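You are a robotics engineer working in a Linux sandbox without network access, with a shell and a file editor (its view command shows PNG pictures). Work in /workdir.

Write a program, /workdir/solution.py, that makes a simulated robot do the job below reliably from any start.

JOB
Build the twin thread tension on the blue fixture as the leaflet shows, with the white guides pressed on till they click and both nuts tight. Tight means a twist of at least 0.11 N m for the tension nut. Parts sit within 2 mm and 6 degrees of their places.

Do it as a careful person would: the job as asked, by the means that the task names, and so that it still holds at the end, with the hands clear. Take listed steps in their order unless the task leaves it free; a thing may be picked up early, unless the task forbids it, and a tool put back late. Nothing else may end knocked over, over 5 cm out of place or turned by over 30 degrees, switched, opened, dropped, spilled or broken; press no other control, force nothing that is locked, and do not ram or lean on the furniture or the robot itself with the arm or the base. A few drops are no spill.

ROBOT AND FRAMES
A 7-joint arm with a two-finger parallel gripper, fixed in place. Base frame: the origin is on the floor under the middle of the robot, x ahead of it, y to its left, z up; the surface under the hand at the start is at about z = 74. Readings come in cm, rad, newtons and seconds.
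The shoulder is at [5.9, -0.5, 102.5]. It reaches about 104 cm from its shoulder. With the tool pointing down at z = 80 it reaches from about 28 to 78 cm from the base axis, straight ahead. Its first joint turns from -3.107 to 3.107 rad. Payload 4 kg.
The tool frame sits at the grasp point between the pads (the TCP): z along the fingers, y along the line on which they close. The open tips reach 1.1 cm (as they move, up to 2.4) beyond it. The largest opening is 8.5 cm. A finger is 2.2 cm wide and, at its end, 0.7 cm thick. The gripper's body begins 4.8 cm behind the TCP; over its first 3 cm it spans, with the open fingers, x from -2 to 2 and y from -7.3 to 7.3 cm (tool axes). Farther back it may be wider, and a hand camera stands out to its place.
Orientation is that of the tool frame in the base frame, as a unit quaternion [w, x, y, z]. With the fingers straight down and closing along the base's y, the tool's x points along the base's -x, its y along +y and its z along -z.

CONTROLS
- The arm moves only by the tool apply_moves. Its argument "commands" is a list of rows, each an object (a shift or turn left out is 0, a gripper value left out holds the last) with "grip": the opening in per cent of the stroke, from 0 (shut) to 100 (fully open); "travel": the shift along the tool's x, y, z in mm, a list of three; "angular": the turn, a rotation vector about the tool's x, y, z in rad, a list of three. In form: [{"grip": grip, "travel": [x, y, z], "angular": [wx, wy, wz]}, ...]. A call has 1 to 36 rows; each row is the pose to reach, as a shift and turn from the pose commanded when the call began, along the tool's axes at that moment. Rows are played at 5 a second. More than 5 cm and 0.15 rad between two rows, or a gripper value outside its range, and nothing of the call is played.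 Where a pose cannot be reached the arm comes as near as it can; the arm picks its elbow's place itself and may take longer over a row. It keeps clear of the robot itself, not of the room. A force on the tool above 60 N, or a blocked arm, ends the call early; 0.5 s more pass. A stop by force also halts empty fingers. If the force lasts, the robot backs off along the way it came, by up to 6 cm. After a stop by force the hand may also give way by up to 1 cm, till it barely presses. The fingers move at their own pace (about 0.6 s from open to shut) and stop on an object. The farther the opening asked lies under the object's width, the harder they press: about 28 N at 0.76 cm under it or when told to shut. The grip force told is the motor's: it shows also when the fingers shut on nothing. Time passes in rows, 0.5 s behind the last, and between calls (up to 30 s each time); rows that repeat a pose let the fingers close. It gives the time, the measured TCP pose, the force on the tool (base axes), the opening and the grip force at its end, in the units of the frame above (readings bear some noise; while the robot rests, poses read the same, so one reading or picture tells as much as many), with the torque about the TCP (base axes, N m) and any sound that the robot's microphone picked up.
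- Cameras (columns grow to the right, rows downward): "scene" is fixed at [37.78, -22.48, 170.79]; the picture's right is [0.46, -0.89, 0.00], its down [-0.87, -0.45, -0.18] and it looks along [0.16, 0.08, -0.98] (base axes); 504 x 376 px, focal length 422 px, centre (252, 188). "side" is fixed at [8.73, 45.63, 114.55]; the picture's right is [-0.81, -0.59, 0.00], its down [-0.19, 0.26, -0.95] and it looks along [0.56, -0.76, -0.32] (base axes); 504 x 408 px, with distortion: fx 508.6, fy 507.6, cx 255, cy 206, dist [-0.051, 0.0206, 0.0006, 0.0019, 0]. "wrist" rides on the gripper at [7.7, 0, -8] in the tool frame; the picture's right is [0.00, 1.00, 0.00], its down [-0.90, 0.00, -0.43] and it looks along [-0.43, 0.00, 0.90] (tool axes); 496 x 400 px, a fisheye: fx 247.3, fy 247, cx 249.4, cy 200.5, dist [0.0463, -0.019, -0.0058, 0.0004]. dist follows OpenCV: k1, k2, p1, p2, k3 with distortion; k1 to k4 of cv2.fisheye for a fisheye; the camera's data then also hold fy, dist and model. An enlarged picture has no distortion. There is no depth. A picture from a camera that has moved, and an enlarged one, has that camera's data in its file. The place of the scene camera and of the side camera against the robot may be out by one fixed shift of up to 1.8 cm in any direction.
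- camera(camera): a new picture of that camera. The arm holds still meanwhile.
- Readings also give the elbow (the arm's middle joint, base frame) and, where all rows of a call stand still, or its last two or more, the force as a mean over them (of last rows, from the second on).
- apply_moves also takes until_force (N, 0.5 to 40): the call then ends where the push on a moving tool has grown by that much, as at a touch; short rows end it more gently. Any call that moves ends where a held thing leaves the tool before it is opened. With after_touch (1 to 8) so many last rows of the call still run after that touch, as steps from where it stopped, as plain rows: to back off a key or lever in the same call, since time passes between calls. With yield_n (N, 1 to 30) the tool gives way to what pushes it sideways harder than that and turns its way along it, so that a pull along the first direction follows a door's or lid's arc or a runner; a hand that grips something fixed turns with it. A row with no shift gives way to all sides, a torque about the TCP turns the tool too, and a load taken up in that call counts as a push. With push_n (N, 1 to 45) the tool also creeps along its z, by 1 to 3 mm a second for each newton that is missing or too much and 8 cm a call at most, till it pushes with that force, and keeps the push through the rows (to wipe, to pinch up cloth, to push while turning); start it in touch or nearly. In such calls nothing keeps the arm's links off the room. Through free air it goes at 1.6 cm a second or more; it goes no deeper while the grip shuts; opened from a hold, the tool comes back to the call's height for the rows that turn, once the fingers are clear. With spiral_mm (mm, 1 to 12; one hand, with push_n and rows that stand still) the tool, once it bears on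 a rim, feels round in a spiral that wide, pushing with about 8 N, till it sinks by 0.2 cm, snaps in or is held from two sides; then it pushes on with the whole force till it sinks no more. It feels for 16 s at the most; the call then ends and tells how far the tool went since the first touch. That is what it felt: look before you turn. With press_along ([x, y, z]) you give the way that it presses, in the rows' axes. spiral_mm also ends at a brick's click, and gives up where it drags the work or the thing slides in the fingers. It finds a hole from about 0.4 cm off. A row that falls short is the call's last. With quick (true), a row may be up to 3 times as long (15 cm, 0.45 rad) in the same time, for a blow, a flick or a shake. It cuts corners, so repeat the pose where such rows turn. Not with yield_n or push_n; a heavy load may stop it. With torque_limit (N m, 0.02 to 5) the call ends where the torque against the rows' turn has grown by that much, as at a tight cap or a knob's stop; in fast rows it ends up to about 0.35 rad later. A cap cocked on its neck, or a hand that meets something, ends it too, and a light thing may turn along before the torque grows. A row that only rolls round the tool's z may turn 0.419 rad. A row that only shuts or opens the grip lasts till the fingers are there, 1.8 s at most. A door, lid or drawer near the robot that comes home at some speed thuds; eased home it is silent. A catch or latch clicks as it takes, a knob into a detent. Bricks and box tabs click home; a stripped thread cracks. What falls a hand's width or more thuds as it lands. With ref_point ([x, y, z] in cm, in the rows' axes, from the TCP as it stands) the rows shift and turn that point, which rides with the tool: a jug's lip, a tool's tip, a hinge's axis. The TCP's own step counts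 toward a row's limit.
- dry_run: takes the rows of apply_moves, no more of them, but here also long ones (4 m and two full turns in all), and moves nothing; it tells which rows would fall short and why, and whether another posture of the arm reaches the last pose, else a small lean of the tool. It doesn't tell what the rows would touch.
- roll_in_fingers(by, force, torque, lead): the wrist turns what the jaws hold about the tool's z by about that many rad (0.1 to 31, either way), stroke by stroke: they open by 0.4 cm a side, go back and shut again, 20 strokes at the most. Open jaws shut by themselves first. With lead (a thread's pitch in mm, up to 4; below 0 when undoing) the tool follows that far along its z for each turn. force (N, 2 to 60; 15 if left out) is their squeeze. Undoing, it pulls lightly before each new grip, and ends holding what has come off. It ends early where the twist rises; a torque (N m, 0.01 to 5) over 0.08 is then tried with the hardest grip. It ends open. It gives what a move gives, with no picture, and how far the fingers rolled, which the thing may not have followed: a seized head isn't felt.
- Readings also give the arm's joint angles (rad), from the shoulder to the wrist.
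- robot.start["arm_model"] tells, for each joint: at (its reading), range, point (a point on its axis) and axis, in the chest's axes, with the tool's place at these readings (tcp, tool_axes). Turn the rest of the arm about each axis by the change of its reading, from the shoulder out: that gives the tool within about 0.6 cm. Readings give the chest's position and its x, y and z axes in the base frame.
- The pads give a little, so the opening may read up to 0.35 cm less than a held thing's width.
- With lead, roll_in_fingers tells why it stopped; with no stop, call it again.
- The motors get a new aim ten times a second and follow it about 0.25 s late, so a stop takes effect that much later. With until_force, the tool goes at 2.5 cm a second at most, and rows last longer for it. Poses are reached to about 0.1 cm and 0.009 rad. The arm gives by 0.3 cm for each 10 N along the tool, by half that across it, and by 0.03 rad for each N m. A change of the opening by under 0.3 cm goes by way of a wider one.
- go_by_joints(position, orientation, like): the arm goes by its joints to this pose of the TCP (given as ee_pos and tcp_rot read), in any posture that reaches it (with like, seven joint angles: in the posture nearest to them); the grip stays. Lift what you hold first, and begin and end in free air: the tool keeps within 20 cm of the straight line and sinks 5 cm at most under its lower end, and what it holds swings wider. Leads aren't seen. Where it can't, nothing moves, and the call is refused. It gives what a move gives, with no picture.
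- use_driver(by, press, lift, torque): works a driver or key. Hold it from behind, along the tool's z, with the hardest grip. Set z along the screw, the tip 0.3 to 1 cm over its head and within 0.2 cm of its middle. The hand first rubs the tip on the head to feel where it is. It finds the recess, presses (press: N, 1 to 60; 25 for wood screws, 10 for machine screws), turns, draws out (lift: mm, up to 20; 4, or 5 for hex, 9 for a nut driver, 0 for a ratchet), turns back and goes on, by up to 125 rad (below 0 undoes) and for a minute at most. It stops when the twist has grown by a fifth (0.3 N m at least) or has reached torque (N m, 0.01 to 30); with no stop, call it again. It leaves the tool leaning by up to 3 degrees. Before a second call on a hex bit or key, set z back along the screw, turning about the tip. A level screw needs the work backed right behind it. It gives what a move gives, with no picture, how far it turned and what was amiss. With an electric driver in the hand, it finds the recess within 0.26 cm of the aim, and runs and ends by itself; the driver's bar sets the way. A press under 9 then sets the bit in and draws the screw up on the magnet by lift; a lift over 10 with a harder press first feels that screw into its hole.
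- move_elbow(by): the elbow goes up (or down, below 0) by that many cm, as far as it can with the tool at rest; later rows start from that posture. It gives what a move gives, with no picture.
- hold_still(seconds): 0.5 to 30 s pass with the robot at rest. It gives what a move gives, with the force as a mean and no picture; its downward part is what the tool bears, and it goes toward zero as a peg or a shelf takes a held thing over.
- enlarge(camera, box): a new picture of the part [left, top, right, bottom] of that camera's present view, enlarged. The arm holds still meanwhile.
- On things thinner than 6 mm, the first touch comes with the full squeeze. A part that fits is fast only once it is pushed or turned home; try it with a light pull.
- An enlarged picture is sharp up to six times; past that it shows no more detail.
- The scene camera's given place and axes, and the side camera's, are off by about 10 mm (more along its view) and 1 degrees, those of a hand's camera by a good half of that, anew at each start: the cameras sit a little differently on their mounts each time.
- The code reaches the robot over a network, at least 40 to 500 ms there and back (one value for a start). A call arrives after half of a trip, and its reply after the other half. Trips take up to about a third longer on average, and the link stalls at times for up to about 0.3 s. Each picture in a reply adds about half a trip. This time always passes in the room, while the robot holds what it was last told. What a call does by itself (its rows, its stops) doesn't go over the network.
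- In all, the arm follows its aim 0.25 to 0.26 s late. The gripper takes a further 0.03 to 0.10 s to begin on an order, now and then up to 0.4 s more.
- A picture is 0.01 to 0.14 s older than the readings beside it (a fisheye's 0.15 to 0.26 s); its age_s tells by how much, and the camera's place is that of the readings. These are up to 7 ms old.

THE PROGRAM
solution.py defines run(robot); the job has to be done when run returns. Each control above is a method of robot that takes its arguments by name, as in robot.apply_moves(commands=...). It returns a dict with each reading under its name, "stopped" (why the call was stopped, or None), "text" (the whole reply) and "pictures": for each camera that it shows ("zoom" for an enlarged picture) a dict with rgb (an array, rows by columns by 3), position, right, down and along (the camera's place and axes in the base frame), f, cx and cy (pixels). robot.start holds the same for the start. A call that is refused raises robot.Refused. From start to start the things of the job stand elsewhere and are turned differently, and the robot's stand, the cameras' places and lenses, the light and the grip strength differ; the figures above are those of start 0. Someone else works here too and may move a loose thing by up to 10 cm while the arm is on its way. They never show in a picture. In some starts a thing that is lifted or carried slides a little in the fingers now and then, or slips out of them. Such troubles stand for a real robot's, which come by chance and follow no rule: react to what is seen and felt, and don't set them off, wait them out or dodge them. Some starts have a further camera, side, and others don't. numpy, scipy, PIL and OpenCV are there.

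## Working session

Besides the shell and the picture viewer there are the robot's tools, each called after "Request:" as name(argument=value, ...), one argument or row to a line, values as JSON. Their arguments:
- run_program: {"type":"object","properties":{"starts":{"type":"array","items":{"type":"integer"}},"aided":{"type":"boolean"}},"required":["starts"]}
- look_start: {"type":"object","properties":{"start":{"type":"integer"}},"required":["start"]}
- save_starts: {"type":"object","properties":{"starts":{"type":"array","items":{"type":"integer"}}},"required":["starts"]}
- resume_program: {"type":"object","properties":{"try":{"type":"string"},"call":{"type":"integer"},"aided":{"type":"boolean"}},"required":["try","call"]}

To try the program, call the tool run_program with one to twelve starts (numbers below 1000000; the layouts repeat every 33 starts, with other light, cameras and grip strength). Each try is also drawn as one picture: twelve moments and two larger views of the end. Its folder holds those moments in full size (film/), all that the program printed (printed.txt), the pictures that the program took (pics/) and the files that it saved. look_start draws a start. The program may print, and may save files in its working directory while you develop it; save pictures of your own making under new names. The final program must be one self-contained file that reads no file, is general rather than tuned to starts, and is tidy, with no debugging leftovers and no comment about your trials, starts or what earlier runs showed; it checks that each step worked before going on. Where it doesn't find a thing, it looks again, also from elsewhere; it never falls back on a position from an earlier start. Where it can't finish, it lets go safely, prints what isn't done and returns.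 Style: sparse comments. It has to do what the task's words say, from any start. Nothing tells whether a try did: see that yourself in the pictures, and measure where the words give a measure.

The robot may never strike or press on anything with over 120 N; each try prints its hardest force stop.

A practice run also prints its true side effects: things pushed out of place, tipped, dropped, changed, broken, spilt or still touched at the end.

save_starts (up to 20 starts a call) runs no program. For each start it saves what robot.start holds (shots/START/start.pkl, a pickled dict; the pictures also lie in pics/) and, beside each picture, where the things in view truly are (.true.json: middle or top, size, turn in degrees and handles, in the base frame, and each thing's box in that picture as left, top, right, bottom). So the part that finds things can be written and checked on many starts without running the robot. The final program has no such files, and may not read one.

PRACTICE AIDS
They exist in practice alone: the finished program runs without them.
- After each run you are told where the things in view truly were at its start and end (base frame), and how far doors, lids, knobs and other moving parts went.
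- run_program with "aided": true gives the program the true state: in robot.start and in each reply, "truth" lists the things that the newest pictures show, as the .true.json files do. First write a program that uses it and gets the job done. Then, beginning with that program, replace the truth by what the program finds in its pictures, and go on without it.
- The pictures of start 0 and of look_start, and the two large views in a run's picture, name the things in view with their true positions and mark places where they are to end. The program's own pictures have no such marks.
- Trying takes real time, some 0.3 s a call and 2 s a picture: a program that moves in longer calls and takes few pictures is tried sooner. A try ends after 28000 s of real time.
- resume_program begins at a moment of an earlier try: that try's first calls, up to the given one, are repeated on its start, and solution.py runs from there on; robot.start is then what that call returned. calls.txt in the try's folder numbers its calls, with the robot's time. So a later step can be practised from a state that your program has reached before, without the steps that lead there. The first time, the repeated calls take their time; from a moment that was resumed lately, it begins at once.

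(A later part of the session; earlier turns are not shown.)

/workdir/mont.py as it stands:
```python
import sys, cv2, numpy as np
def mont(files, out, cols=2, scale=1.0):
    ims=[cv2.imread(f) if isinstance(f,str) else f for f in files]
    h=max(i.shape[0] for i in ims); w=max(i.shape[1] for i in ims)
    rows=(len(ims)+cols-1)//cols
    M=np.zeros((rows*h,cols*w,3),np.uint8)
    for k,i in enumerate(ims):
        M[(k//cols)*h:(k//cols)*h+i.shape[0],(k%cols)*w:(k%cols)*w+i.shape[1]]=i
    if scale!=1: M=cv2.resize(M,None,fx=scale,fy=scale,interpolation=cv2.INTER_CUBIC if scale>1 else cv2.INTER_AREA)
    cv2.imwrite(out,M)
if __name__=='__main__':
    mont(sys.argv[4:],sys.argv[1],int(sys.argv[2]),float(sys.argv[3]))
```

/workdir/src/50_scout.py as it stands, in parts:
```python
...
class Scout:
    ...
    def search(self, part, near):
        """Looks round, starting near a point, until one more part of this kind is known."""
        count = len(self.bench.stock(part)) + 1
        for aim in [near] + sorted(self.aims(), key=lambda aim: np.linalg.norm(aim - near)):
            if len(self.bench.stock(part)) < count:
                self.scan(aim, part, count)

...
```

```bash
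cd /workdir; cat src/40_bench.py src/50_scout.py; cat dbg.py drops.py
```

```text
FIXTURE_BOXES = [(4.0, 9.45, BLOCK), (3.0, 7.5, PLATE), (1.2, 11.65, TAB)]
FIXTURE_FITTINGS = [((1.5, y, 0), (0.95, 1.15, 4.2)) for y in (-8.15, 8.15)] + [((0, y, 0), (0.5, 0.5, 1.0)) for y in (-10.65, 10.65)]


def block_points(x, y, z, step):
    ticks = [np.linspace(low, high, int((high - low) / step) + 2) for low, high in (x, y, z)]
    return np.stack(np.meshgrid(*ticks), -1).reshape(-1, 3)


@functools.cache
def hand_points(opening):
    """Points of the fingers, the gripper's body, the wrist and the camera, in the tool frame."""
    gap = opening / 2
    half = np.vstack([block_points((-1.1, 1.1), (gap, gap + 0.75), (1.9, TIP), 0.3),
                      block_points((-1.1, 1.1), (gap, gap + 1.6), (-1.5, 1.9), 0.6),
                      block_points((-2.0, 2.0), (gap, gap + 4.0), (-4.8, -1.5), 1.2),
                      block_points((-3.0, 3.0), (0.0, 7.5), (-8.0, -4.8), 2.5),
                      block_points((-5.5, 5.5), (0.0, 5.5), (-32.0, -8.0), 6.0),
                      block_points((5.0, 11.0), (0.0, 3.5), (-12.0, -6.0), 3.0)])
    return np.vstack([half, half * [1, -1, 1]])


class Bench:
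    """What is known of the things on the table."""

    def __init__(self, fixture):
        self.fixture, self.table = fixture, fixture[2]
        self.posts = posts(fixture)
        self.leaflet = None
        self.boards, self.pegs, self.items, self.fitted, self.misses = [], [], [], [], []

    def stock(self, part):
        return [item for item in self.items if item.part is part]

    def note_board(self, board, items):
        """Records a board in place of an earlier sighting of it."""
        def apart(pose, point):
            return abs(relative(pose, point)[:2]).max() > BOARD_HALF
        for old in [old for old in self.boards if np.linalg.norm((old - board)[:2]) < 14]:
            self.boards = [other for other in self.boards if other is not old]
            self.items = [item for item in self.items if apart(old, item.foot) or not item.pegged]
            if np.linalg.norm((old - board)[:2]) > 1:
                self.pegs = [peg for peg in self.pegs if apart(old, peg)]
        self.boards.append(board)
        self.pegs += [item.foot for item in items]
        self.items += items

    def floors(self):
        """Boxes (pose, half sizes and height) that a part may rest on."""
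        return [(self.fixture, size) for size in FIXTURE_BOXES] + [(board, (BOARD_HALF, BOARD_HALF, BOARD)) for board in self.boards]

    def ground(self, point):
        under = [size[2] for pose, size in self.floors() if (abs(relative(pose, point)[:2]) < size[:2]).all()]
        return self.table + max(under, default=0.0)

    def pillars(self, but=None):
        """Upright things as (top, radius)."""
        things = [(post, 0.3) for post in self.posts] + [(peg + 0.8 * UP, 0.5) for peg in self.pegs]
        for item in self.items + self.fitted:
            if item is not but:
                things.append((item.middle + item.half_height * UP, item.part.radius + 0.4 * np.hypot(*item.axis[:2])))
        return things

    def clearance(self, points, but=None):
        """How far the points stay from all that stands on the table."""
        fittings = [(np.r_[placed(self.fixture, at), self.fixture[3]], size) for at, size in FIXTURE_FITTINGS]
        gaps = [np.inf]
        for pose, size in self.floors() + fittings:
            local = relative(pose, points)
            gaps.append(np.max([abs(local[:, 0]) - size[0], abs(local[:, 1]) - size[1], 3 * (local[:, 2] - size[2])], axis=0).min())
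        for top, radius in self.pillars(but):
            gaps.append(np.maximum(np.hypot(*(points - top)[:, :2].T) - radius, points[:, 2] - top[2]).min())
        if self.leaflet is not None:
            x, y, z = relative(self.leaflet, points).T
            front = z * np.sin(LEAFLET_LEAN) - x * np.cos(LEAFLET_LEAN)
            gaps.append((np.max([front, abs(y) - LEAFLET_HALF - 0.5, z - LEAFLET_HEIGHT], axis=0) - 0.05 * z).min())
        return min(gaps)

    def open_view(self, view, points):
        """Which points neither the leaflet nor the open fingers hide in a wide view."""
        uv = view.project(points)
        across, down = np.moveaxis((uv - view.centre) / view.focal, -1, 0)
        free = view.inside(uv, 6) & (down < 0.5) & ((down < 0.07) | (abs(across) < 0.22))
        if self.leaflet is not None:
            eye, ends = relative(self.leaflet, view.position), relative(self.leaflet, points)
            normal = np.array([np.cos(LEAFLET_LEAN), 0, -np.sin(LEAFLET_LEAN)])
            hit = eye + (ends - eye) * ((-eye @ normal) / np.maximum((ends - eye) @ normal, 1e-6))[..., None]
            free &= (hit[..., 2] < -0.5) | (abs(hit[..., 1]) > LEAFLET_HALF + 0.7)
        return free

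    def spots(self, view, part):
        """Places where a wide view shows something of the part's size and colour that is not yet known."""
        plan = Plan(at_height(view.position + [12, 0, 0], self.table + part.height * 0.7), (30, 36), 0.15)
        rgb, valid = view.colours(plan.points)
        colour = cv2.GaussianBlur(np.stack(tints(rgb, valid), -1), (0, 0), 0.3 * part.radius / plan.step)
        angles = np.arange(12) * np.pi / 6
        ring = np.round((part.radius + 0.9) / plan.step * np.c_[np.cos(angles), np.sin(angles)]).astype(int)
        odd = np.sort([np.linalg.norm(colour - np.roll(colour, shift, (0, 1)), axis=-1) for shift in ring], axis=0)[2]
        alike = np.exp(-0.5 * (((colour - part.tint) / [0.25, 0.2, 0.2]) ** 2).sum(-1))
        score = np.minimum(odd, 0.4) * alike * self.open_view(view, plan.points)
        known = [(item.middle, item.part.radius + 0.5) for item in self.items + self.fitted]
        known += [(placed(self.fixture, at) + size[2] * UP, 1.2 * size[0] + 0.2) for at, size in FIXTURE_FITTINGS]
        known += [(post - low * UP, 0.5) for post in self.posts[3:] for low in (0, 1, 2)]
        return [point for _, point in summits(score.astype(np.float32), plan, 1.0, 0.04)
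                if all(np.linalg.norm(np.cross(unit(point - view.position), at - view.position)) > radius for at, radius in known)]

    def identify(self, view, part, spot):
        """(score, item) for the part resting on whatever lies under the spot."""
        edges, ray, best = Edges(view, spot), spot - view.position, (0.0, None)
        rough = Item(part, spot - part.height / 2 * UP, UP)
        rough = rough.turned(find_axis([edges], rough, 1.0))
        for level in self.table + np.array([0.0, TAB, BOARD, BLOCK, PLATE]):
            shift = ray * (level + rough.half_height - spot[2]) / ray[2]
            if any(abs(self.ground(spot + shift + np.r_[near, 0]) - level) < 0.1 for near in lattice(0.8, 0.8)):
                score, foot = place_outline(edges, part, rough.foot + shift, rough.axis, LEVEL, 1.2)
                item = Item(part, foot, rough.axis)
                score -= doubt(item.axis) + 0.1 * (abs(self.ground(item.middle) - level) > 0.1)
                if score > best[0] and right_hue(view, item):
                    best = score, item
        return best


STATIONS = ((2, 24), (2, -24), (2, 0), (-14, 14), (-14, -14), (4, 44), (4, -44), (-16, 38), (-16, -38))
EYES = ((-7.7, 0), (-6, 7), (-6, -7), (-14, 5), (-14, -5), (1, 7), (1, -7), (3, 0), (-20, 0))


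class Scout:
    """Carries the hand camera about and keeps the bench's record."""

    def __init__(self, arm):
        self.arm, self.bench = arm, None

    def travel(self, position, axes, width=None):
        """Goes up, across and round the leaflet to a pose above the things."""
        arm, leaflet = self.arm, self.bench.leaflet
        start = at_height(arm.position, max(arm.position[2], self.bench.table + CARRY))
        ends, twists = np.array([start, position]), [arm.twist(start, arm.axes), arm.twist(position, axes)]
        if leaflet is not None and (np.linalg.norm((position - start)[:2]) > 10 or np.ptp(twists) > 0.8):
            beyond = relative(leaflet, ends)[:, :1] + 3 + 5 * (max(twists) > 1.6)
            ends -= np.maximum(beyond, 0) * turn('z', leaflet[3])[:, 0]
        halfway = [(ends.mean(0), arm.facing(ends.mean(0), np.mean(twists)))] if np.ptp(twists) > 1.5 else []
        arm.follow([(start, None), (ends[0], None), *halfway, (ends[1], axes), (position, axes)], width=width)
        if not arm.arrived(position, axes):
            arm.shift(8 * UP - 5 * turn('z', arm.bearing(arm.position))[:, 0])
            arm.unwind(position + 8 * UP - 5 * turn('z', arm.bearing(position))[:, 0], axes)
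            arm.move(position, axes, width=width)

    def station(self, aim):
        """A pose from which the camera overlooks the table round the aim."""
        arm = self.arm
        axes = arm.facing(aim, -0.1, 0.2)
        position = at_height(aim + 11 * unit(axes[:, 0] * [1, 1, 0]), TABLE + 34) - axes @ arm.camera[0]
        while not arm.reaches(position, axes):
            position -= turn('z', arm.bearing(position))[:, 0]
        return position, axes

    def locate_fixture(self):
        arm = self.arm
        score, fixture = find_fixture(arm.first_view)
        aims = [fixture[:3]] * bool(score > 0.4) + [arm.shoulder + 52 * turn('z', b)[:, 0] for b in (0, -0.5, 0.5, -1, 1)]
        for aim in aims:
            arm.unwind(*self.station(aim))
            view = arm.look()
            score, fixture = find_fixture(view)
            if score > 0.7 and np.linalg.norm((fixture[:3] - aim)[:2]) < 25:
                return view, fixture
        raise Trouble('the blue fixture is not in sight')

    def calibrate(self, fixture):
        """Finds the hand camera's true mount and the fixture's exact pose from its pins and studs."""
        arm, views = self.arm, []
        middle = placed(fixture, [0, 0, 5.5])
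        for twist, lean in ((1.0, 0.0), (0.5, 0.45), (0.0, -0.3), (-0.2, 0.0)):
            axes = arm.facing(middle, twist, lean)
            arm.move(middle - axes @ [1.0, 0, 9.5], axes, width=STROKE, hold=1)
            views.append(arm.zoom(middle, 9.0))
        sightings = sight_pins(views, arm.mount, fixture)
        if len(sightings) < 9:
            raise Trouble('the pins of the fixture do not show')
        arm.mount, fixture, _ = refine(views, *adjust(sightings, arm.mount, fixture)[:2])
        for post in posts(fixture)[[0, 3, 1, 4, 2]]:
            arm.move(at_height(post, fixture[2] + CARRY), arm.facing(post), width=5.0, hold=1)
            views.append(arm.zoom(post, 4.5))
        arm.mount, fixture, misfit = refine(views, arm.mount, fixture)
        if misfit > 0.03:
            raise Trouble('the views of the fixture do not agree')
        return fixture

    def survey(self):
        for attempt in range(3):
            view, fixture = self.locate_fixture()
            try:
                self.bench = Bench(self.calibrate(fixture))
                break
            except Trouble:
                self.arm.mount = np.zeros(6)
                self.arm.shift(12 * UP)
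                if attempt == 2:
                    raise
        self.note_leaflet(view.remount(self.arm.mount))
        for aim in self.aims():
            self.scan(aim, GUIDE, len(PINS))
            if len(self.bench.boards) >= 2:
                break

    def aims(self):
        return placed(self.bench.fixture, np.pad(STATIONS, ((0, 0), (0, 1))))

    def note_leaflet(self, view):
        if self.bench.leaflet is None:
            score, leaflet = find_leaflet(view, self.bench.fixture)
            self.bench.leaflet = leaflet if score > 0.6 else None

    def scan(self, aim, part, count):
        """Notes the boards near the aim with their parts, and loose parts of a kind until so many are known."""
        arm, bench = self.arm, self.bench
        self.travel(*self.station(aim), width=STROKE)
        view = arm.look()
        self.note_leaflet(view)
        for _, board in find_boards(view, bench.table):
            known = any(np.linalg.norm((board - old)[:2]) < 1 for old in bench.boards)
            if np.linalg.norm((board[:3] - aim)[:2]) < 20 and not (known and part is GUIDE):
                bench.note_board(board, read_board(arm.zoom(placed(board, [0, 0, PEG]), 11.5), board))
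        for spot in bench.spots(view, part)[:count + 2]:
            if len(bench.stock(part)) >= count:
                break
            score, item = bench.identify(arm.zoom(spot, 3.0), part, spot)
            score -= 0.06 * sum(np.linalg.norm((miss - spot)[:2]) < 2 for miss in bench.misses)
            if score > 0.32 and all(np.linalg.norm(item.middle - old.middle) > 1.1 for old in bench.items + bench.fitted):
                bench.items.append(item)

    def search(self, part, near):
        """Looks round, starting near a point, until one more part of this kind is known."""
        count = len(self.bench.stock(part)) + 1
        for aim in [near] + sorted(self.aims(), key=lambda aim: np.linalg.norm(aim - near)):
            if len(self.bench.stock(part)) < count:
                self.scan(aim, part, count)

    def viewpoints(self, item):
        """Two poses, well apart, from which the camera has a free sight of a loose item."""
        arm, bench, stands = self.arm, self.bench, []
        for back, aside in EYES:
            sight = pointing_down(arm.bearing(item.foot) + 0.4 * arm.side) @ [-back, aside, -CARRY - 7.5]
            axes = arm.facing(item.foot, 0.0, max(np.arctan2(-back, CARRY + 7.5) - 0.38, 0))
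            position = at_height(item.middle + sight - axes @ arm.camera[0], bench.table + CARRY)
            if arm.reaches(position, axes) and bench.clearance(position + hand_points(5.0) @ axes.T) > 0.5:
                free = bench.clearance(item.middle + np.outer(np.arange(0.7, 6, 0.3), unit(sight)), but=item)
                stands.append((-min(free, 0.55), len(stands), position, axes))
        if not stands:
            raise Trouble(f'the {item.part.name} is out of reach')
        best, *others = [stand[2:] for stand in sorted(stands)]
        return [other for other in others if np.linalg.norm(other[0] - best[0]) > 5][:1] + [best]

    def measure(self, item, stands, width):
        """Pins the item down from close by; False if it is not there."""
        seen = []
        for stand in stands:
            self.travel(*stand, width=width)
            seen.append(Edges(self.arm.zoom(item.middle, 2.8), item.middle))
        found = item.turned(find_axis(seen, item, 1.2))
        score, found.foot = place_outline(seen[-1], item.part, found.foot, found.axis, LEVEL, 0.6 if item.pegged else 1.5)
        if len(seen) > 1:
            ray = unit(found.middle - seen[-1].view.position)
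            score, found.foot = polish(seen, found, [ray, *LEVEL], (1.8, 0.06, 0.06))
            hovering = found.middle[2] - found.half_height - self.bench.ground(found.middle)
            if abs(hovering) < 0.4:
                found.foot -= ray * hovering / ray[2]
        if score - doubt(found.axis) < 0.32 or not right_hue(seen[-1].view, found):
            return False
        item.foot, item.axis = found.foot, found.axis
        return True

    def on_post(self, part, post, seat):
        """The part as it is seen on its post, at the seat or hanging above it, or None."""
        self.travel(at_height(post, self.bench.table + CARRY), self.arm.facing(post), width=4.0)
        edges = Edges(self.arm.zoom((seat + post + part.height * UP) / 2, 2.8), seat)
        for low, high, least in ((-0.24, 0.16, 0.35), (0.16, post[2] - seat[2], 0.42)):
            feet = seat + np.array([[0, y, z] for y in np.arange(-4, 5) * 0.015 for z in np.arange(low, high, 0.02)])
            scores = edges.score(part, feet, UP)
            item = Item(part, feet[scores.argmax()], UP, pegged=True)
            if scores.max() > least and right_hue(edges.view, item):
                return item
        return None


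import pickle, traceback, sys
np.set_printoptions(precision=2, suppress=True, linewidth=170)
LOG = []
NOTES = open('notes.txt', 'w')
STD = ('time_s', 'ee_pos', 'tcp_rot', 'ft_force', 'mean force', 'torque', 'grip_width', 'finger_force', 'joint angles', 'elbow',
       "joints allow a turn about the tool's z of", 'chest position', 'chest axes')
class Logged:
    t, n = 0, 0
    def __init__(self, robot):
        self._r, self.start, self.Refused = robot, robot.start, robot.Refused
        LOG.append(('start', {}, self._strip(robot.start)))
    def _strip(self, r):
        d = {a: b for a, b in r.items() if a != 'pictures'}
        d['pictures'] = {c: {a: b for a, b in p.items() if a != 'rgb'} for c, p in r.get('pictures', {}).items()}
        return d
    def __getattr__(self, name):
        f = getattr(self._r, name)
        def g(**k):
            r = f(**k)
            Logged.n += 1
            Logged.t = r.get('time_s', Logged.t)
            LOG.append((name, k, self._strip(r)))
            if 'ee_pos' in r:
                extra = [l[:200].replace('the force on the tool changed by as much as was asked','FORCE').split('; the commanded')[0] for l in r['text'].split('\n') if l.split(':')[0] not in STD]
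                if extra:
                    say('   ', name, np.array(r['ee_pos']), 'F', r['ft_force'], 'w', r['grip_width'], *extra)
            return r
        return g
def say(*a):
    print(f'{Logged.n:4d} {Logged.t:6.1f}', *a, file=NOTES, flush=True)
def mark(*a):
    LOG.append(('mark', a, {}))
def brief(x):
    if isinstance(x, Item): return f'<{x.part.name} {x.foot} {x.axis if abs(x.axis[2]) < .9995 else ""}>'
    if isinstance(x, Part): return x.name
    if isinstance(x, (View, Edges)): return '.'
    if isinstance(x, Grasp): return f'grasp(yaw {np.arctan2(-x.axes[0,1], x.axes[1,1]):.2f} lean {np.arcsin(-x.axes[2,0]):.2f} {x.foot} {x.opening:.2f})'
    if isinstance(x, list) and x and isinstance(x[0], tuple): return ' '.join(str(s[0].round(0)) for s in x)
    if isinstance(x, (tuple, list)): return '(' + ' '.join(map(brief, x)) + ')'
    if isinstance(x, (float, np.floating)): return f'{x:.2f}'
    if isinstance(x, np.ndarray) and x.ndim > 1: return '#'
    return str(x)
def trace(cls, name, after=lambda self: ''):
    if not hasattr(cls, name): return
    f = getattr(cls, name)
    def g(self, *a, **k):
        arg = ' '.join(map(brief, a))
        mark(name, *[(x.part.name, x.foot.copy(), x.axis.copy()) if isinstance(x, Item) else x.name if isinstance(x, Part) else x for x in a if not isinstance(x, (View, Edges, Grasp, list))])
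        try:
            r = f(self, *a, **k)
        except Exception as e:
            say(name, arg, '!!', repr(e))
            raise
        say(name, arg, '->', brief(r), after(self))
        return r
    setattr(cls, name, g)
def scores(name):
    f = globals()[name]
    def g(*a):
        r = f(*a)
        if sys._getframe(1).f_code.co_name in ('measure', 'seated'): say('     ', name, brief(r))
        return r
    globals()[name] = g
scores('polish'); scores('place_outline'); scores('find_axis')
trace(Scout, 'calibrate', lambda s: (mark('mount', s.arm.mount), s.arm.mount.round(3))[1])
trace(Scout, 'scan', lambda s: ' '.join(i.part.name[0] for i in s.bench.items))
trace(Bench, 'identify')
trace(Scout, 'measure')
trace(Job, 'plan_grasp')
trace(Job, 'pick', lambda s: brief(s.arm.held) + f' w {s.arm.width}')
trace(Job, 'measure_held', lambda s: (mark('held', s.arm.held.part.name, s.arm.held.foot.copy(), s.arm.held.axis.copy(), s.arm.camera), brief(s.arm.held))[1])
trace(Job, 'thread', lambda s: f'{s.arm.at(s.arm.held.foot)}')
trace(Scout, 'on_post'); trace(Scout, 'search'); trace(Job, 'put_down'); trace(Job, 'turn_over'); trace(Arm, 'unwind')
trace(Arm, 'feel', lambda s: f'{s.at(s.held.foot)}')
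for n in globals().get('TRACED', ()): trace(*n)
_steer = Arm.steer
def steer(self, local, target, tol):
    n, e0 = Logged.n, self.at(local) - target
    _steer(self, local, target, tol)
    say('      steer', Logged.n - n, 'mm', e0 * 10, (self.at(local) - target) * 10)
Arm.steer = steer
_run = run
def run(robot):
    try:
        _run(Logged(robot))
    except Exception:
        say(traceback.format_exc()); raise
    finally:
        pickle.dump(LOG, open('log.pkl', 'wb'))


_travel = Scout.travel
_rng = np.random.default_rng(int(time.time() * 1000) % 100000) if 'time' in globals() else np.random.default_rng()
TO_DROP = {'guide': 2, 'felt washer': 1, 'tension disc': 3, 'spring cup': 2, 'spring': 1, 'stop washer': 2, 'nut': 1}
def travel(self, position, axes, width=None):
    arm = self.arm
    if arm.held:
        TO_DROP[arm.held.part.name] -= 1
        if TO_DROP[arm.held.part.name] == 0:
            start = at_height(arm.position, self.bench.table + CARRY)
            frac = _rng.choice([-1, 0.3, 0.5, 0.7])
            if frac > 0:
                arm.follow([(start, None), (start + frac * (position - start), None)])
            say('DROP', arm.held.part.name, frac, arm.at(arm.held.foot))
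            arm.robot.apply_moves(commands=[{'grip': (arm.width + 0.5) / STROKE * 100}] * 2)
            arm.robot.apply_moves(commands=[{'travel': [0, 0, -30]}])
            arm.robot.apply_moves(commands=[{'grip': 0}] * 2)
            arm.rest()
    _travel(self, position, axes, width)
Scout.travel = travel
```

```bash
cd /workdir; cat summ.py; cat t18.py; cat ed.py; grep -n "DROP" runs/019_*/notes.txt; for s in 1; do awk '/DROP spring /{f=1} f' runs/019_start$s/notes.txt | cut -c1-220 | grep -v steer | head -80; done
```

```text
import sys,re,glob
for d in sys.argv[1:]:
    L=open(d+'/notes.txt').read().splitlines()
    tries=0; out=[]; prev=None; msgs=[]; feel=''; nuts=[]; tot=0; unw=0
    for l in L:
        b=l[12:]
        if b.startswith('measure_held'):
            tries+=1
            m=re.search(r'-> ([\d.]+) <[a-z ]+\[([^\]]*)\]',b)
            if m:
                f=[float(x) for x in m.group(2).split()]
                if prev and (abs(f[0]-prev[0])>.25 or abs(f[2]-prev[2])>.25 or float(m.group(1))<.6): msgs.append(f'HELD {l[:140]} was {prev}')
                prev=f
        if b.startswith('pick'):
            m=re.search(r'True <[a-z ]+\[([^\]]*)\]',b)
            prev=[float(x) for x in m.group(1).split()] if m else None
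        if b.startswith('feel'): feel='f'
        if b.startswith('unwind'): unw+=1
        if b.startswith('thread'): out.append(f'{tries}{feel}'); tries=0; feel=''
        m=re.search(r'rolled: ([\d.]+)',b)
        if m: nuts.append(m.group(1)[:4]+('!' if 'rose' in b else ''))
        if '!!' in b or '-> False' in b or ('-> None' in b and b.startswith('on_post')) or 'Traceback' in b or b.startswith(('search','put_down','DROP','turn_over')): msgs.append(l[:200])
        if b.startswith('    ') and not b.startswith('      '):
            t=re.sub(r'^.*? w [\d.]+ ','',b)
            t=re.sub(r'heard: snap|stopped in row \d+: FORCE|the tool went since the first touch: \[[^\]]*\]|stopped in row \d+: it sank and bears again, or is held from two sides|fingers rolled: [\d.]+|strokes: \d+|stopped: the twist at the wrist rose to the torque asked for','',t).strip()
            if t: msgs.append(l[:260])
    print('==',d,L[-1][:11],' '.join(out),'| nuts',' '.join(nuts),'| unwinds',unw)
    for m in msgs[:40]: print('  ',m)
    if len(msgs)>40: print('   ...',len(msgs))
from tl import *
import sys
L=loadrun(sys.argv[1]); a,b=int(sys.argv[2]),int(sys.argv[3])
n=0; fs=[]
for name,k,r in L[1:]:
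    if name=='mark': continue
    n+=1
    if a<=n<=b:
        if 'ee_pos' in r: print(n,name,r['time_s'],r['ee_pos'],r['ft_force'],r['grip_width'],r['finger_force'],(r['stopped'] or '')[:90],[l for l in r['text'].split('\n') if l.startswith('heard')])
        for p in r.get('pictures',{}).values(): fs.append(p['file']); print(n,p['file'])
if fs: os.system(f'python3 mont.py tmp/m.png {min(4,len(fs))} {sys.argv[4] if len(sys.argv)>4 else 0.7} '+' '.join(fs))
def sub(f,a,b):
    s=open(f).read(); assert s.count(a)==1,(f,a,s.count(a)); open(f,'w').write(s.replace(a,b))
def cut(f,start,end,new):
    s=open(f).read(); i=s.index(start); j=s.index(end,i+1) if end else len(s); open(f,'w').write(s[:i]+new+s[j:])
runs/019_start0/notes.txt:34:  84  119.0 DROP guide 0.3 [51.19 -4.27 82.94]
runs/019_start0/notes.txt:79: 157  240.4 DROP felt washer -1.0 [59.43  6.81 77.78]
runs/019_start0/notes.txt:158: 271  419.6 DROP tension disc 0.7 [ 59.42 -11.08  83.88]
runs/019_start0/notes.txt:203: 333  515.0 DROP spring cup -1.0 [ 52.98 -38.89  77.81]
runs/019_start0/notes.txt:234: 376  583.5 DROP spring -1.0 [ 58.3  -40.68  77.8 ]
runs/019_start0/notes.txt:300: 507  787.5 DROP stop washer 0.5 [ 54.29 -31.16  84.03]
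runs/019_start1/notes.txt:36:  84  132.6 DROP guide 0.3 [ 62.36 -10.52  83.32]
runs/019_start1/notes.txt:82: 155  254.1 DROP felt washer 0.7 [56.73 -5.39 84.07]
runs/019_start1/notes.txt:167: 281  476.4 DROP tension disc 0.7 [57.57 -6.29 84.05]
runs/019_start1/notes.txt:209: 342  577.6 DROP spring cup 0.7 [ 57.61 -15.54  84.26]
runs/019_start1/notes.txt:255: 417  774.7 DROP spring 0.5 [ 60.62 -25.55  84.37]
runs/019_start2/notes.txt:34:  86  128.6 DROP guide 0.7 [65.45 -5.14 83.24]
runs/019_start2/notes.txt:93: 174  293.7 DROP felt washer -1.0 [56.44 14.01 77.79]
runs/019_start2/notes.txt:172: 283  466.4 DROP tension disc 0.7 [62.09 -4.96 84.22]
runs/019_start2/notes.txt:211: 342  554.7 DROP spring cup 0.5 [ 59.07 -19.79  84.07]
runs/019_start2/notes.txt:243: 394  637.1 DROP spring 0.3 [ 61.55 -28.44  83.74]
runs/019_start3/notes.txt:34:  87  140.0 DROP guide 0.7 [ 52.79 -12.6   82.97]
runs/019_start3/notes.txt:95: 179  323.7 DROP felt washer -1.0 [60.96  2.65 77.84]
runs/019_start3/notes.txt:174: 285  531.4 DROP tension disc -1.0 [66.62  2.58 77.83]
runs/019_start3/notes.txt:216: 348  641.0 DROP spring cup 0.5 [ 51.56 -30.92  84.12]
runs/019_start3/notes.txt:251: 411  740.6 DROP spring 0.5 [ 54.43 -34.28  83.74]
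 342  577.6 DROP spring cup 0.7 [ 57.61 -15.54  84.26]
 346  582.2 thread [57.23 -6.95 81.58] 2.38 !! Slipped('the spring cup slipped out of the fingers')
 350  587.0 on_post spring cup [57.23 -6.95 81.58] [57.23 -6.95 78.44] -> None 
 355  593.6 identify . spring cup [ 59.79 -16.54  74.39] -> (0.65 <spring cup [ 57.55 -15.49  77.44] >) 
 355  593.6 scan [ 57.65 -15.59  89.21] spring cup 1 -> None s s s s n n s
 355  593.6 search spring cup [ 57.65 -15.59  89.21] -> None 
 355  593.6 plan_grasp <spring cup [ 57.55 -15.49  77.44] > -> (9.62 grasp(yaw -1.82 lean 0.48 [0.82 0.   2.7 ] 2.90)) 
 361  617.3       find_axis [0. 0. 1.]
 361  617.3       place_outline (0.68 [ 57.68 -15.56  77.44])
 361  617.3       polish (0.64 [ 57.71 -15.55  77.35])
 361  617.3 measure <spring cup [ 57.55 -15.49  77.44] > [58. -8. 86.] [ 58. -15.  86.] 5.00 -> True 
 361  617.3 plan_grasp <spring cup [ 57.66 -15.55  77.44] > -> (9.62 grasp(yaw -1.82 lean 0.48 [0.82 0.   2.7 ] 2.90)) 
 369  651.8     apply_moves [ 57.93 -14.94  81.42] F [0.4, -0.2, 0.4] w 0.0 stopped in row 5: the held thing left the tool
 369  651.8 pick <spring cup [ 57.55 -15.49  77.44] > !! Slipped('the spring cup slipped out of the fingers')
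 374  663.5 on_post spring cup [57.23 -6.95 81.58] [57.23 -6.95 78.44] -> None 
 379  670.5 identify . spring cup [ 59.97 -14.83  74.39] -> (0.65 <spring cup [ 57.75 -16.01  77.44] >) 
 379  670.5 scan [ 57.93 -14.94  81.42] spring cup 1 -> None s s s s n n s
 379  670.5 search spring cup [ 57.93 -14.94  81.42] -> None 
 379  670.5 plan_grasp <spring cup [ 57.75 -16.01  77.44] > -> (8.66 grasp(yaw 1.61 lean -0.00 [0.7  0.   2.54] 2.45)) 
 385  695.8       find_axis [0. 0. 1.]
 385  695.8       place_outline (0.69 [ 57.86 -16.05  77.44])
 385  695.8       polish (0.68 [ 57.86 -16.04  77.44])
 385  695.8 measure <spring cup [ 57.75 -16.01  77.44] > [59. -9. 86.] [ 58. -16.  86.] 5.00 -> True 
 385  695.8 plan_grasp <spring cup [ 57.86 -16.04  77.44] > -> (6.53 grasp(yaw 1.61 lean -0.00 [-0.45  0.    2.54] 2.45)) 
 390  725.8 pick <spring cup [ 57.75 -16.01  77.44] > -> True <spring cup [-0.47  0.    2.5 ] > w 1.91
 393  730.9 measure_held  -> 0.89 <spring cup [-0.52 -0.04  2.5 ] >
 399  741.6     apply_moves [56.68 -7.01 82.44] F [0.0, -0.5, -0.8] w 1.91 stopped in row 6: FORCE
 400  748.6     apply_moves [56.64 -7.05 80.86] F [0.6, 0.5, 0.4] w 1.91 the tool went since the first touch: [-0.09, -0.01, 0.0] stopped in row 3: it sank and bears again, or is held from two sides
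 400  748.6 feel 0.34 -> None [57.21 -6.94 78.37]
 400  748.6 thread [57.23 -6.95 81.58] 2.99 -> None [57.21 -6.94 78.37]
 405  754.1 on_post spring cup [57.23 -6.95 81.58] [57.23 -6.95 78.44] -> <spring cup [57.23 -6.93 78.24] > 
 405  754.1 plan_grasp <spring [ 61.79 -42.65  76.44] > -> (0.18 grasp(yaw -0.25 lean 0.12 [0.08 0.   1.93] 2.69)) 
 405  754.1 plan_grasp <spring [ 63.75 -37.42  76.44] > -> (0.00 grasp(yaw -0.17 lean -0.00 [0.   0.   1.94] 2.69)) 
 405  754.1 plan_grasp <spring [ 63.75 -37.42  76.44] > -> (0.00 grasp(yaw -0.17 lean -0.00 [0.   0.   1.94] 2.69)) 
 408  759.1       find_axis [0. 0. 1.]
 408  759.1       place_outline (0.80 [ 63.91 -37.5   76.44])
 408  759.1 measure <spring [ 63.75 -37.42  76.44] > [ 64. -37.  86.] 2.69 -> True 
 408  759.1 plan_grasp <spring [ 63.91 -37.5   76.44] > -> (0.18 grasp(yaw -0.17 lean 0.12 [0.08 0.   1.93] 2.69)) 
 416  772.1 pick <spring [ 63.75 -37.42  76.44] > -> True <spring [0.02 0.   1.94] [-0.12 -0.   -0.99]> w 1.74
 417  774.7 DROP spring 0.5 [ 60.62 -25.55  84.37]
 418  775.8     apply_moves [ 60.41 -25.49  86.29] F [-0.3, 0.3, 0.1] w 2.29 heard: thud
 421  780.1 thread [ 57.23 -13.15  81.58] 1.91 !! Slipped('the spring slipped out of the fingers')
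 425  784.6 on_post spring [ 57.23 -13.15  81.58] [ 57.23 -13.15  78.84] -> None 
 432  793.9 identify . spring [50.83  3.08 75.02] -> (0.24 <spring [49.57  4.01 74.04] >) 
 434  795.4 identify . spring [69.73 11.78 75.02] -> (0.07 <spring [69.14 11.84 75.44] >) 
 436  797.1 identify . spring [53.98  2.03 75.02] -> (0.18 <spring [54.45  2.35 74.04] >) 
 438  798.7 identify . spring [65.83 -0.52 75.02] -> (0.00 None) 
 438  798.7 scan [ 60.09 -25.24  89.23] spring 2 -> None s s s n n
 445  807.8 identify . spring [65.84 -0.6  75.02] -> (0.00 None) 
 447  809.4 identify . spring [67.64  4.8  75.02] -> (0.14 <spring [68.02  6.22 74.04] >) 
 449  811.0 identify . spring [ 53.69 -20.55  75.02] -> (0.18 <spring [ 54.41 -20.24  74.04] >) 
 451  812.6 identify . spring [54.14  1.8  75.02] -> (0.24 <spring [53.6   2.98 74.04] >) 
 451  812.6 scan [ 58.31 -34.05  74.04] spring 2 -> None s s s n n
 456  819.8 identify . spring [50.75  3.4  75.02] -> (0.14 <spring [50.78  2.86 74.04] >) 
 458  821.4 identify . spring [65.75 -0.2  75.02] -> (0.00 None) 
 460  823.0 identify . spring [64.55 -0.8  75.02] -> (0.00 None) 
 462  824.6 identify . spring [54.05  2.2  75.02] -> (0.06 <spring [55.26  1.49 74.04] >) 
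 462  824.6 scan [ 58.33 -10.05  74.04] spring 2 -> None s s s n n
 467  831.4 identify . spring [49.34  3.59 75.02] -> (0.18 <spring [49.48  4.05 74.04] >) 
 469  833.0 identify . spring [ 73.04 -39.01  75.02] -> (0.16 <spring [ 71.13 -37.49  75.44] >) 
 471  834.6 identify . spring [ 18.14 -39.16  75.02] -> (0.11 <spring [ 17.4  -40.54  74.04] >) 
 473  836.1 identify . spring [53.69  1.94 75.02] -> (0.24 <spring [52.99 -1.06 76.94] >) 
 473  836.1 scan [ 42.32 -24.04  74.04] spring 2 -> None s s s n n
 480  846.2 identify . spring [ 34.   -73.78  75.02] -> (0.24 <spring [ 33.88 -75.3   74.04] >) 
 482  847.8 identify . spring [ 32.5  -73.78  75.02] -> (0.23 <spring [ 33.65 -75.3   74.04] >) 
 484  849.4 identify . spring [ 36.55 -73.78  75.02] -> (0.14 <spring [ 35.7  -75.3   74.04] >) 
 486  851.0 identify . spring [ 29.95 -73.78  75.02] -> (0.18 <spring [ 29.73 -73.07  74.04] >) 
 486  851.0 scan [ 60.3  -54.05  74.04] spring 2 -> None s s s n n
 491  857.2 identify . spring [ 18.1  -51.57  75.02] -> (0.09 <spring [ 18.9  -52.41  74.04] >) 
 493  858.7 identify . spring [ 18.25 -73.17  75.02] -> (0.19 <spring [ 18.9  -72.88  74.04] >) 
 495  860.3 identify . spring [ 18.1  -48.27  75.02] -> (0.10 <spring [ 17.   -48.12  74.04] >) 
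 497  861.9 identify . spring [ 20.05 -73.62  75.02] -> (0.19 <spring [ 18.9  -72.91  74.04] >) 
 497  861.9 scan [ 40.3  -48.03  74.04] spring 2 -> None s s s n n
 504  872.5 identify . spring [18.22 32.33 75.02] -> (0.23 <spring [17.06 31.35 74.04] >) 
 506  874.1 identify . spring [18.22 13.28 75.02] -> (0.08 <spring [18.99 12.92 74.04] >) 
 508  875.6 identify . spring [18.22 30.23 75.02] -> (0.23 <spring [17.06 31.33 74.04] >) 
 510  877.2 identify . spring [18.07 27.38 75.02] -> (0.19 <spring [17.08 26.77 74.04] >) 
 510  877.2 scan [42.34  3.96 74.04] spring 2 -> None s s s n n
 517  886.3 identify . spring [66.21  0.84 75.02] -> (0.15 <spring [64.47  0.32 75.44] >) 
 519  887.9 identify . spring [53.91  2.64 75.02] -> (0.00 None) 
```

```bash
cd /workdir; ls runs/019_start1 runs/019_start1/film; python3 t18.py runs/019_start1 424 431 1.0 | tail; for s in 0 2 3; do awk '/DROP spring [0-9-]/{f=1} f' runs/019_start$s/notes.txt | cut -c1-160 | grep -v steer | head -14; done
```

```text
runs/019_start1:
calls.txt
film
film.png
log.pkl
notes.txt
pics
printed.txt
solution.py

runs/019_start1/film:
00_0s.png
01_40s.png
02_81s.png
03_121s.png
04_171s.png
05_237s.png
06_375s.png
07_521s.png
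08_691s.png
09_811s.png
10_949s.png
11_1071s.png
424 hold_still 784.6 [57.24, -13.13, 85.74] [0.1, 0.0, 0.6] 4.0 0.1  []
425 runs/019_start1/pics/476_zoom.png
426 apply_moves 787.5 [58.26, -25.06, 101.77] [0.5, 0.1, -1.1] 8.47 0.0  []
427 hold_still 788.7 [58.25, -25.03, 101.78] [-0.1, 0.7, 0.9] 8.47 0.0  []
428 runs/019_start1/pics/479_wrist.png
429 hold_still 790.9 [58.26, -25.03, 101.77] [0.4, 0.9, 0.3] 8.47 0.2  []
430 runs/019_start1/pics/481_zoom.png
431 hold_still 793.9 [58.26, -25.03, 101.77] [-0.2, -1.0, 0.0] 8.47 0.0  []
 376  583.5 DROP spring -1.0 [ 58.3  -40.68  77.8 ]
 380  587.9 thread [ 57.19 -18.08  81.51] 2.06 !! Slipped('the spring slipped out of the fingers')
 384  593.0 on_post spring [ 57.19 -18.08  81.51] [ 57.19 -18.08  78.77] -> None 
 389  599.4 scan [ 58.25 -40.64  82.66] spring 2 -> None s s s s n n
 389  599.4 search spring [ 58.25 -40.64  82.66] -> None 
 389  599.4 plan_grasp <spring [ 56.41 -46.04  76.37] > -> (0.00 grasp(yaw -0.33 lean -0.00 [0.   0.   1.94] 2.69)) 
 389  599.4 plan_grasp <spring [ 58.28 -40.78  76.37] > -> (0.00 grasp(yaw -0.26 lean -0.00 [0.   0.   1.94] 2.69)) 
 389  599.4 plan_grasp <spring [ 58.28 -40.78  76.37] > -> (0.00 grasp(yaw -0.26 lean -0.00 [0.   0.   1.94] 2.69)) 
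 392  605.0       find_axis [0. 0. 1.]
 392  605.0       place_outline (0.79 [ 58.25 -40.76  76.37])
 392  605.0 measure <spring [ 58.28 -40.78  76.37] > [ 58. -41.  86.] 2.69 -> True 
 392  605.0 plan_grasp <spring [ 58.25 -40.76  76.37] > -> (0.00 grasp(yaw -0.26 lean -0.00 [0.   0.   1.94] 2.69)) 
 397  614.1 pick <spring [ 58.28 -40.78  76.37] > -> True <spring [0.03 0.   2.05] > w 1.69
 400  618.0 measure_held  -> 0.74 <spring [-0.06 -0.03  2.05] >
 394  637.1 DROP spring 0.3 [ 61.55 -28.44  83.74]
 398  641.2 thread [ 62.21 -13.05  81.56] 2.13 !! Slipped('the spring slipped out of the fingers')
 402  645.6 on_post spring [ 62.21 -13.05  81.56] [ 62.21 -13.05  78.82] -> None 
 409  654.4 identify . spring [ 58.62 -20.19  75.  ] -> (0.22 <spring [ 59.24 -19.93  74.02] >) 
 411  655.7 identify . spring [66.27 -2.04 75.  ] -> (0.27 <spring [64.94 -4.12 76.92] >) 
 413  657.1 identify . spring [69.57  3.21 75.  ] -> (0.00 None) 
 415  658.4 identify . spring [66.87 -5.04 75.  ] -> (0.22 <spring [65.01 -5.45 76.92] >) 
 415  658.4 scan [ 61.59 -28.41  88.83] spring 2 -> None s s s n n
 422  666.0 identify . spring [ 58.65 -20.36  75.  ] -> (0.21 <spring [ 58.97 -20.27  74.02] >) 
 424  667.3 identify . spring [ 65.55 -45.41  75.  ] -> (0.00 None) 
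 426  668.6 identify . spring [ 69.   -39.11  75.  ] -> (0.09 <spring [ 68.5  -37.91  75.42] >) 
 428  670.0 identify . spring [ 71.55 -34.46  75.  ] -> (0.11 <spring [ 70.53 -33.31  74.02] >) 
 428  670.0 scan [ 63.35 -33.95  74.02] spring 2 -> None s s s n n
 435  678.2 identify . spring [52.8   5.14 75.  ] -> (0.00 None) 
 411  740.6 DROP spring 0.5 [ 54.43 -34.28  83.74]
 412  742.1     apply_moves [ 54.4  -34.25  85.72] F [0.9, -0.7, -0.7] w 2.15 heard: thud
 415  745.8 thread [ 57.23 -23.12  81.52] 2.10 !! Slipped('the spring slipped out of the fingers')
 419  750.5 on_post spring [ 57.23 -23.12  81.52] [ 57.23 -23.12  78.78] -> None 
 426  761.0 identify . spring [68.17  4.02 74.96] -> (0.25 <spring [67.61  3.63 75.38] >) 
 428  762.9 identify . spring [ 44.92 -36.18  74.96] -> (0.17 <spring [ 44.01 -36.8   75.38] >) 
 430  764.7 identify . spring [ 60.67 -41.13  74.96] -> (0.00 None) 
 432  766.4 identify . spring [57.52 -2.13 74.96] -> (0.21 <spring [57.87 -2.39 73.98] >) 
 432  766.4 scan [ 54.27 -34.32  88.8 ] spring 2 -> None s s s n n
 439  775.8 identify . spring [ 59.93 -52.95  74.96] -> (0.17 <spring [ 58.59 -53.35  75.38] >) 
 441  777.6 identify . spring [72.68 -7.05 74.96] -> (0.21 <spring [73.96 -6.18 73.98] >) 
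 443  779.4 identify . spring [ 60.08 -51.9   74.96] -> (0.13 <spring [ 59.99 -52.22  73.98] >) 
 445  781.2 identify . spring [ 60.98 -39.45  74.96] -> (0.13 <spring [ 60.44 -39.46  73.98] >) 
 445  781.2 scan [ 58.32 -44.02  73.98] spring 2 -> None s s s n n
```

View /workdir/tmp/m.png

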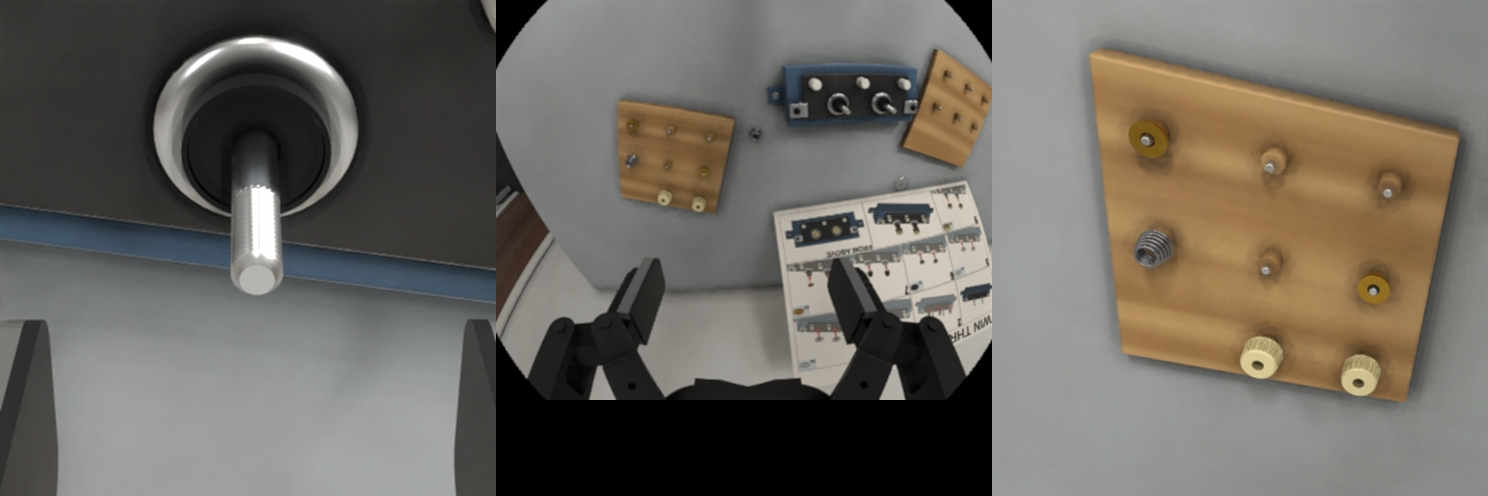

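```bash
cd /workdir; cat tl.py; cat > t33.py <<'E'
import re,glob,numpy as np,collections
D=collections.defaultdict(list)
for d in sorted(glob.glob('runs/016_*')+glob.glob('runs/017_*')):
    seen=collections.Counter()
    for l in open(d+'/notes.txt'):
        m=re.search(r'(?:on_post|seated) ([a-z ]+) \[([^\]]*)\] \[([^\]]*)\] -> <[a-z ]+\[([^\]]*)\]',l)
        if m:
            n=m.group(1); seat=[float(x) for x in m.group(3).split()]; f=[float(x) for x in m.group(4).split()]
            k=n+(str(seen[n]//2) if 'disc' in n else ''); seen[n]+=1
            D[k].append(f[2]-seat[2])
for k,v in D.items(): print(k,len(v),np.percentile(v,[0,5,50,95,100]).round(2))
E
python3 t33.py; grep -h "on_post tension" runs/019_*/notes.txt | cut -c1-150
```

```text
import pickle,glob,json,time,sys,os
for f in sorted(glob.glob('src/[1-5]*.py')): exec(open(f).read())
from mont import mont
np.set_printoptions(precision=3,suppress=True,linewidth=170)
def loadrun(d):
    L=pickle.load(open(d+'/log.pkl','rb'))
    files=[f for f in sorted(glob.glob(d+'/pics/*.png'),key=lambda f:(int(os.path.basename(f).split('_')[0]),f))]
    first=[f for f in files if os.path.basename(f).startswith('000_')]; rest=[f for f in files if f not in first]
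    k=0
    for name,a,r in L:
        for c,p in r.get('pictures',{}).items():
            if name=='start': p['file']=d+f'/pics/000_{c}.png'
            else: p['file']=rest[k]; k+=1
    return L
def V(p,m=None):
    q=dict(p); q['rgb']=cv2.imread(p['file'])[:,:,::-1]; return View(q,m)
def pics(L): return [p for n,a,r in L[1:] for p in r.get('pictures',{}).values()]
def bgr(im): return np.ascontiguousarray(np.clip(im,0,255).astype(np.uint8)[:,:,::-1])
def draw(view,part,foot,axis=UP,im=None,col=(0,255,0)):
    im=bgr(view.rgb) if im is None else im
    p,t=outline(part,axis,unit(view.position-foot))
    for u in view.project(foot+p): cv2.circle(im,(int(round(u[0]*8)),int(round(u[1]*8))),12,col,-1,cv2.LINE_AA,3)
    return im
def text(im,s,y=18,col=(0,255,255)):
    cv2.putText(im,s,(4,y),0,.55,(0,0,0),3); cv2.putText(im,s,(4,y),0,.55,col,1); return im
def marked(L):
    out=[]
    for n,a,r in L[1:]:
        if n=='mark': out.append([a,None])
        elif r.get('pictures') and out: out[-1][1]=list(r['pictures'].values())[0]
    return out
def truth(s):
    T={}
    for f in glob.glob(f'shots/{s}/pics/*.true.json'):
        for t in json.load(open(f))['things']: T[(t['name'],)+tuple(t['centre'])]=t
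    return list(T.values())
KIND={'felt washer':FELT,'tension disc':DISC,'spring cup':CUP,'tension spring':SPRING,'stop washer':WASHER,'tension nut':NUT,'thread guide':GUIDE}
import re
def runinfo(d):
    L=loadrun(d); mount=None
    for n,a,r in L:
        if n=='mark' and a[0]=='mount': mount=a[1]
    for l in open(d+'/notes.txt'):
        m=re.search(r'calibrate .*-> \[([^\]]*)\]',l)
        if m: fx=np.array([float(x) for x in m.group(1).split()])
    views=[V(p,mount) for p in pics(L)[:12] if 'zoom' in p['file']][:9]
    mount,fx,_=refine(views,mount,fx)
    return L,mount,fx
def bycall(L):
    out={};n=0
    for name,k,r in L[1:]:
        if name=='mark': continue
        n+=1
        for p in r.get('pictures',{}).values(): out[n]=p
    return out
def line3(im,v,a,b,col=(0,255,0),s=1):
    u=v.project(np.linspace(a,b,20))*s+(s-1)/2
    cv2.polylines(im,[np.round(u*8).astype(np.int32)],False,col,1,cv2.LINE_AA,3)
def box3(im,v,pose,size,col=(0,255,0),s=1):
    c=[(-1,-1),(1,-1),(1,1),(-1,1)]
    for k in range(4):
        a,b=c[k],c[(k+1)%4]
        for z in (0,size[2]): line3(im,v,placed(pose,[a[0]*size[0],a[1]*size[1],z]),placed(pose,[b[0]*size[0],b[1]*size[1],z]),col,s)
        line3(im,v,placed(pose,[a[0]*size[0],a[1]*size[1],0]),placed(pose,[a[0]*size[0],a[1]*size[1],size[2]]),col,s)
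guide 67 [-0.14 -0.1  -0.06  0.    0.74]
felt washer 42 [-0.24 -0.22 -0.06  0.06  0.1 ]
tension disc0 42 [-0.16 -0.14 -0.06  0.02  0.08]
tension disc1 42 [-0.18 -0.14 -0.06  0.04  0.06]
spring cup 42 [-0.24 -0.2  -0.13 -0.    0.04]
spring 42 [-0.1  -0.1   0.02  0.12  0.14]
stop washer 42 [-0.24 -0.24 -0.04  0.08  0.1 ]
nut 42 [-0.14 -0.12 -0.08 -0.02 -0.02]
 238  367.0 on_post tension disc [ 57.19 -18.08  81.51] [ 57.19 -18.08  77.72] -> <tension disc [ 57.19 -18.11  77.7 ] > 
 261  403.7 on_post tension disc [ 57.18 -11.88  81.51] [ 57.18 -11.88  77.72] -> <tension disc [ 57.18 -11.91  77.74] > 
 279  428.5 on_post tension disc [ 57.19 -18.08  81.51] [ 57.19 -18.08  78.05] -> <tension disc [ 57.19 -18.07  77.83] > 
 304  468.0 on_post tension disc [ 57.18 -11.88  81.51] [ 57.18 -11.88  78.05] -> <tension disc [ 57.18 -11.9   77.99] > 
 248  420.0 on_post tension disc [ 57.23 -13.15  81.58] [ 57.23 -13.15  77.79] -> <tension disc [ 57.23 -13.13  77.81] > 
 272  460.8 on_post tension disc [57.23 -6.95 81.58] [57.23 -6.95 77.79] -> <tension disc [57.23 -6.95 77.69] > 
 289  485.6 on_post tension disc [ 57.23 -13.15  81.58] [ 57.23 -13.15  78.12] -> <tension disc [ 57.23 -13.13  77.88] > 
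 312  522.2 on_post tension disc [57.23 -6.95 81.58] [57.23 -6.95 78.12] -> <tension disc [57.23 -6.96 78.06] > 
 253  420.1 on_post tension disc [ 62.21 -13.05  81.56] [ 62.21 -13.05  77.77] -> <tension disc [ 62.21 -13.05  77.63] > 
 274  451.5 on_post tension disc [62.2  -6.85 81.56] [62.2  -6.85 77.77] -> <tension disc [62.2  -6.9  77.65] > 
 291  474.8 on_post tension disc [ 62.21 -13.05  81.56] [ 62.21 -13.05  78.1 ] -> <tension disc [ 62.21 -13.07  78.04] > 
 312  508.1 on_post tension disc [62.2  -6.85 81.56] [62.2  -6.85 78.1 ] -> <tension disc [62.2  -6.88 78.24] > 
 255  479.9 on_post tension disc [ 57.23 -23.12  81.52] [ 57.23 -23.12  77.73] -> <tension disc [ 57.23 -23.11  77.67] > 
 275  514.4 on_post tension disc [ 57.24 -16.92  81.52] [ 57.24 -16.92  77.73] -> <tension disc [ 57.24 -16.91  77.67] > 
 293  542.0 on_post tension disc [ 57.23 -23.12  81.52] [ 57.23 -23.12  78.06] -> <tension disc [ 57.23 -23.12  78.06] > 
 314  578.3 on_post tension disc [ 57.24 -16.92  81.52] [ 57.24 -16.92  78.06] -> <tension disc [ 57.24 -16.92  78.02] > 
```

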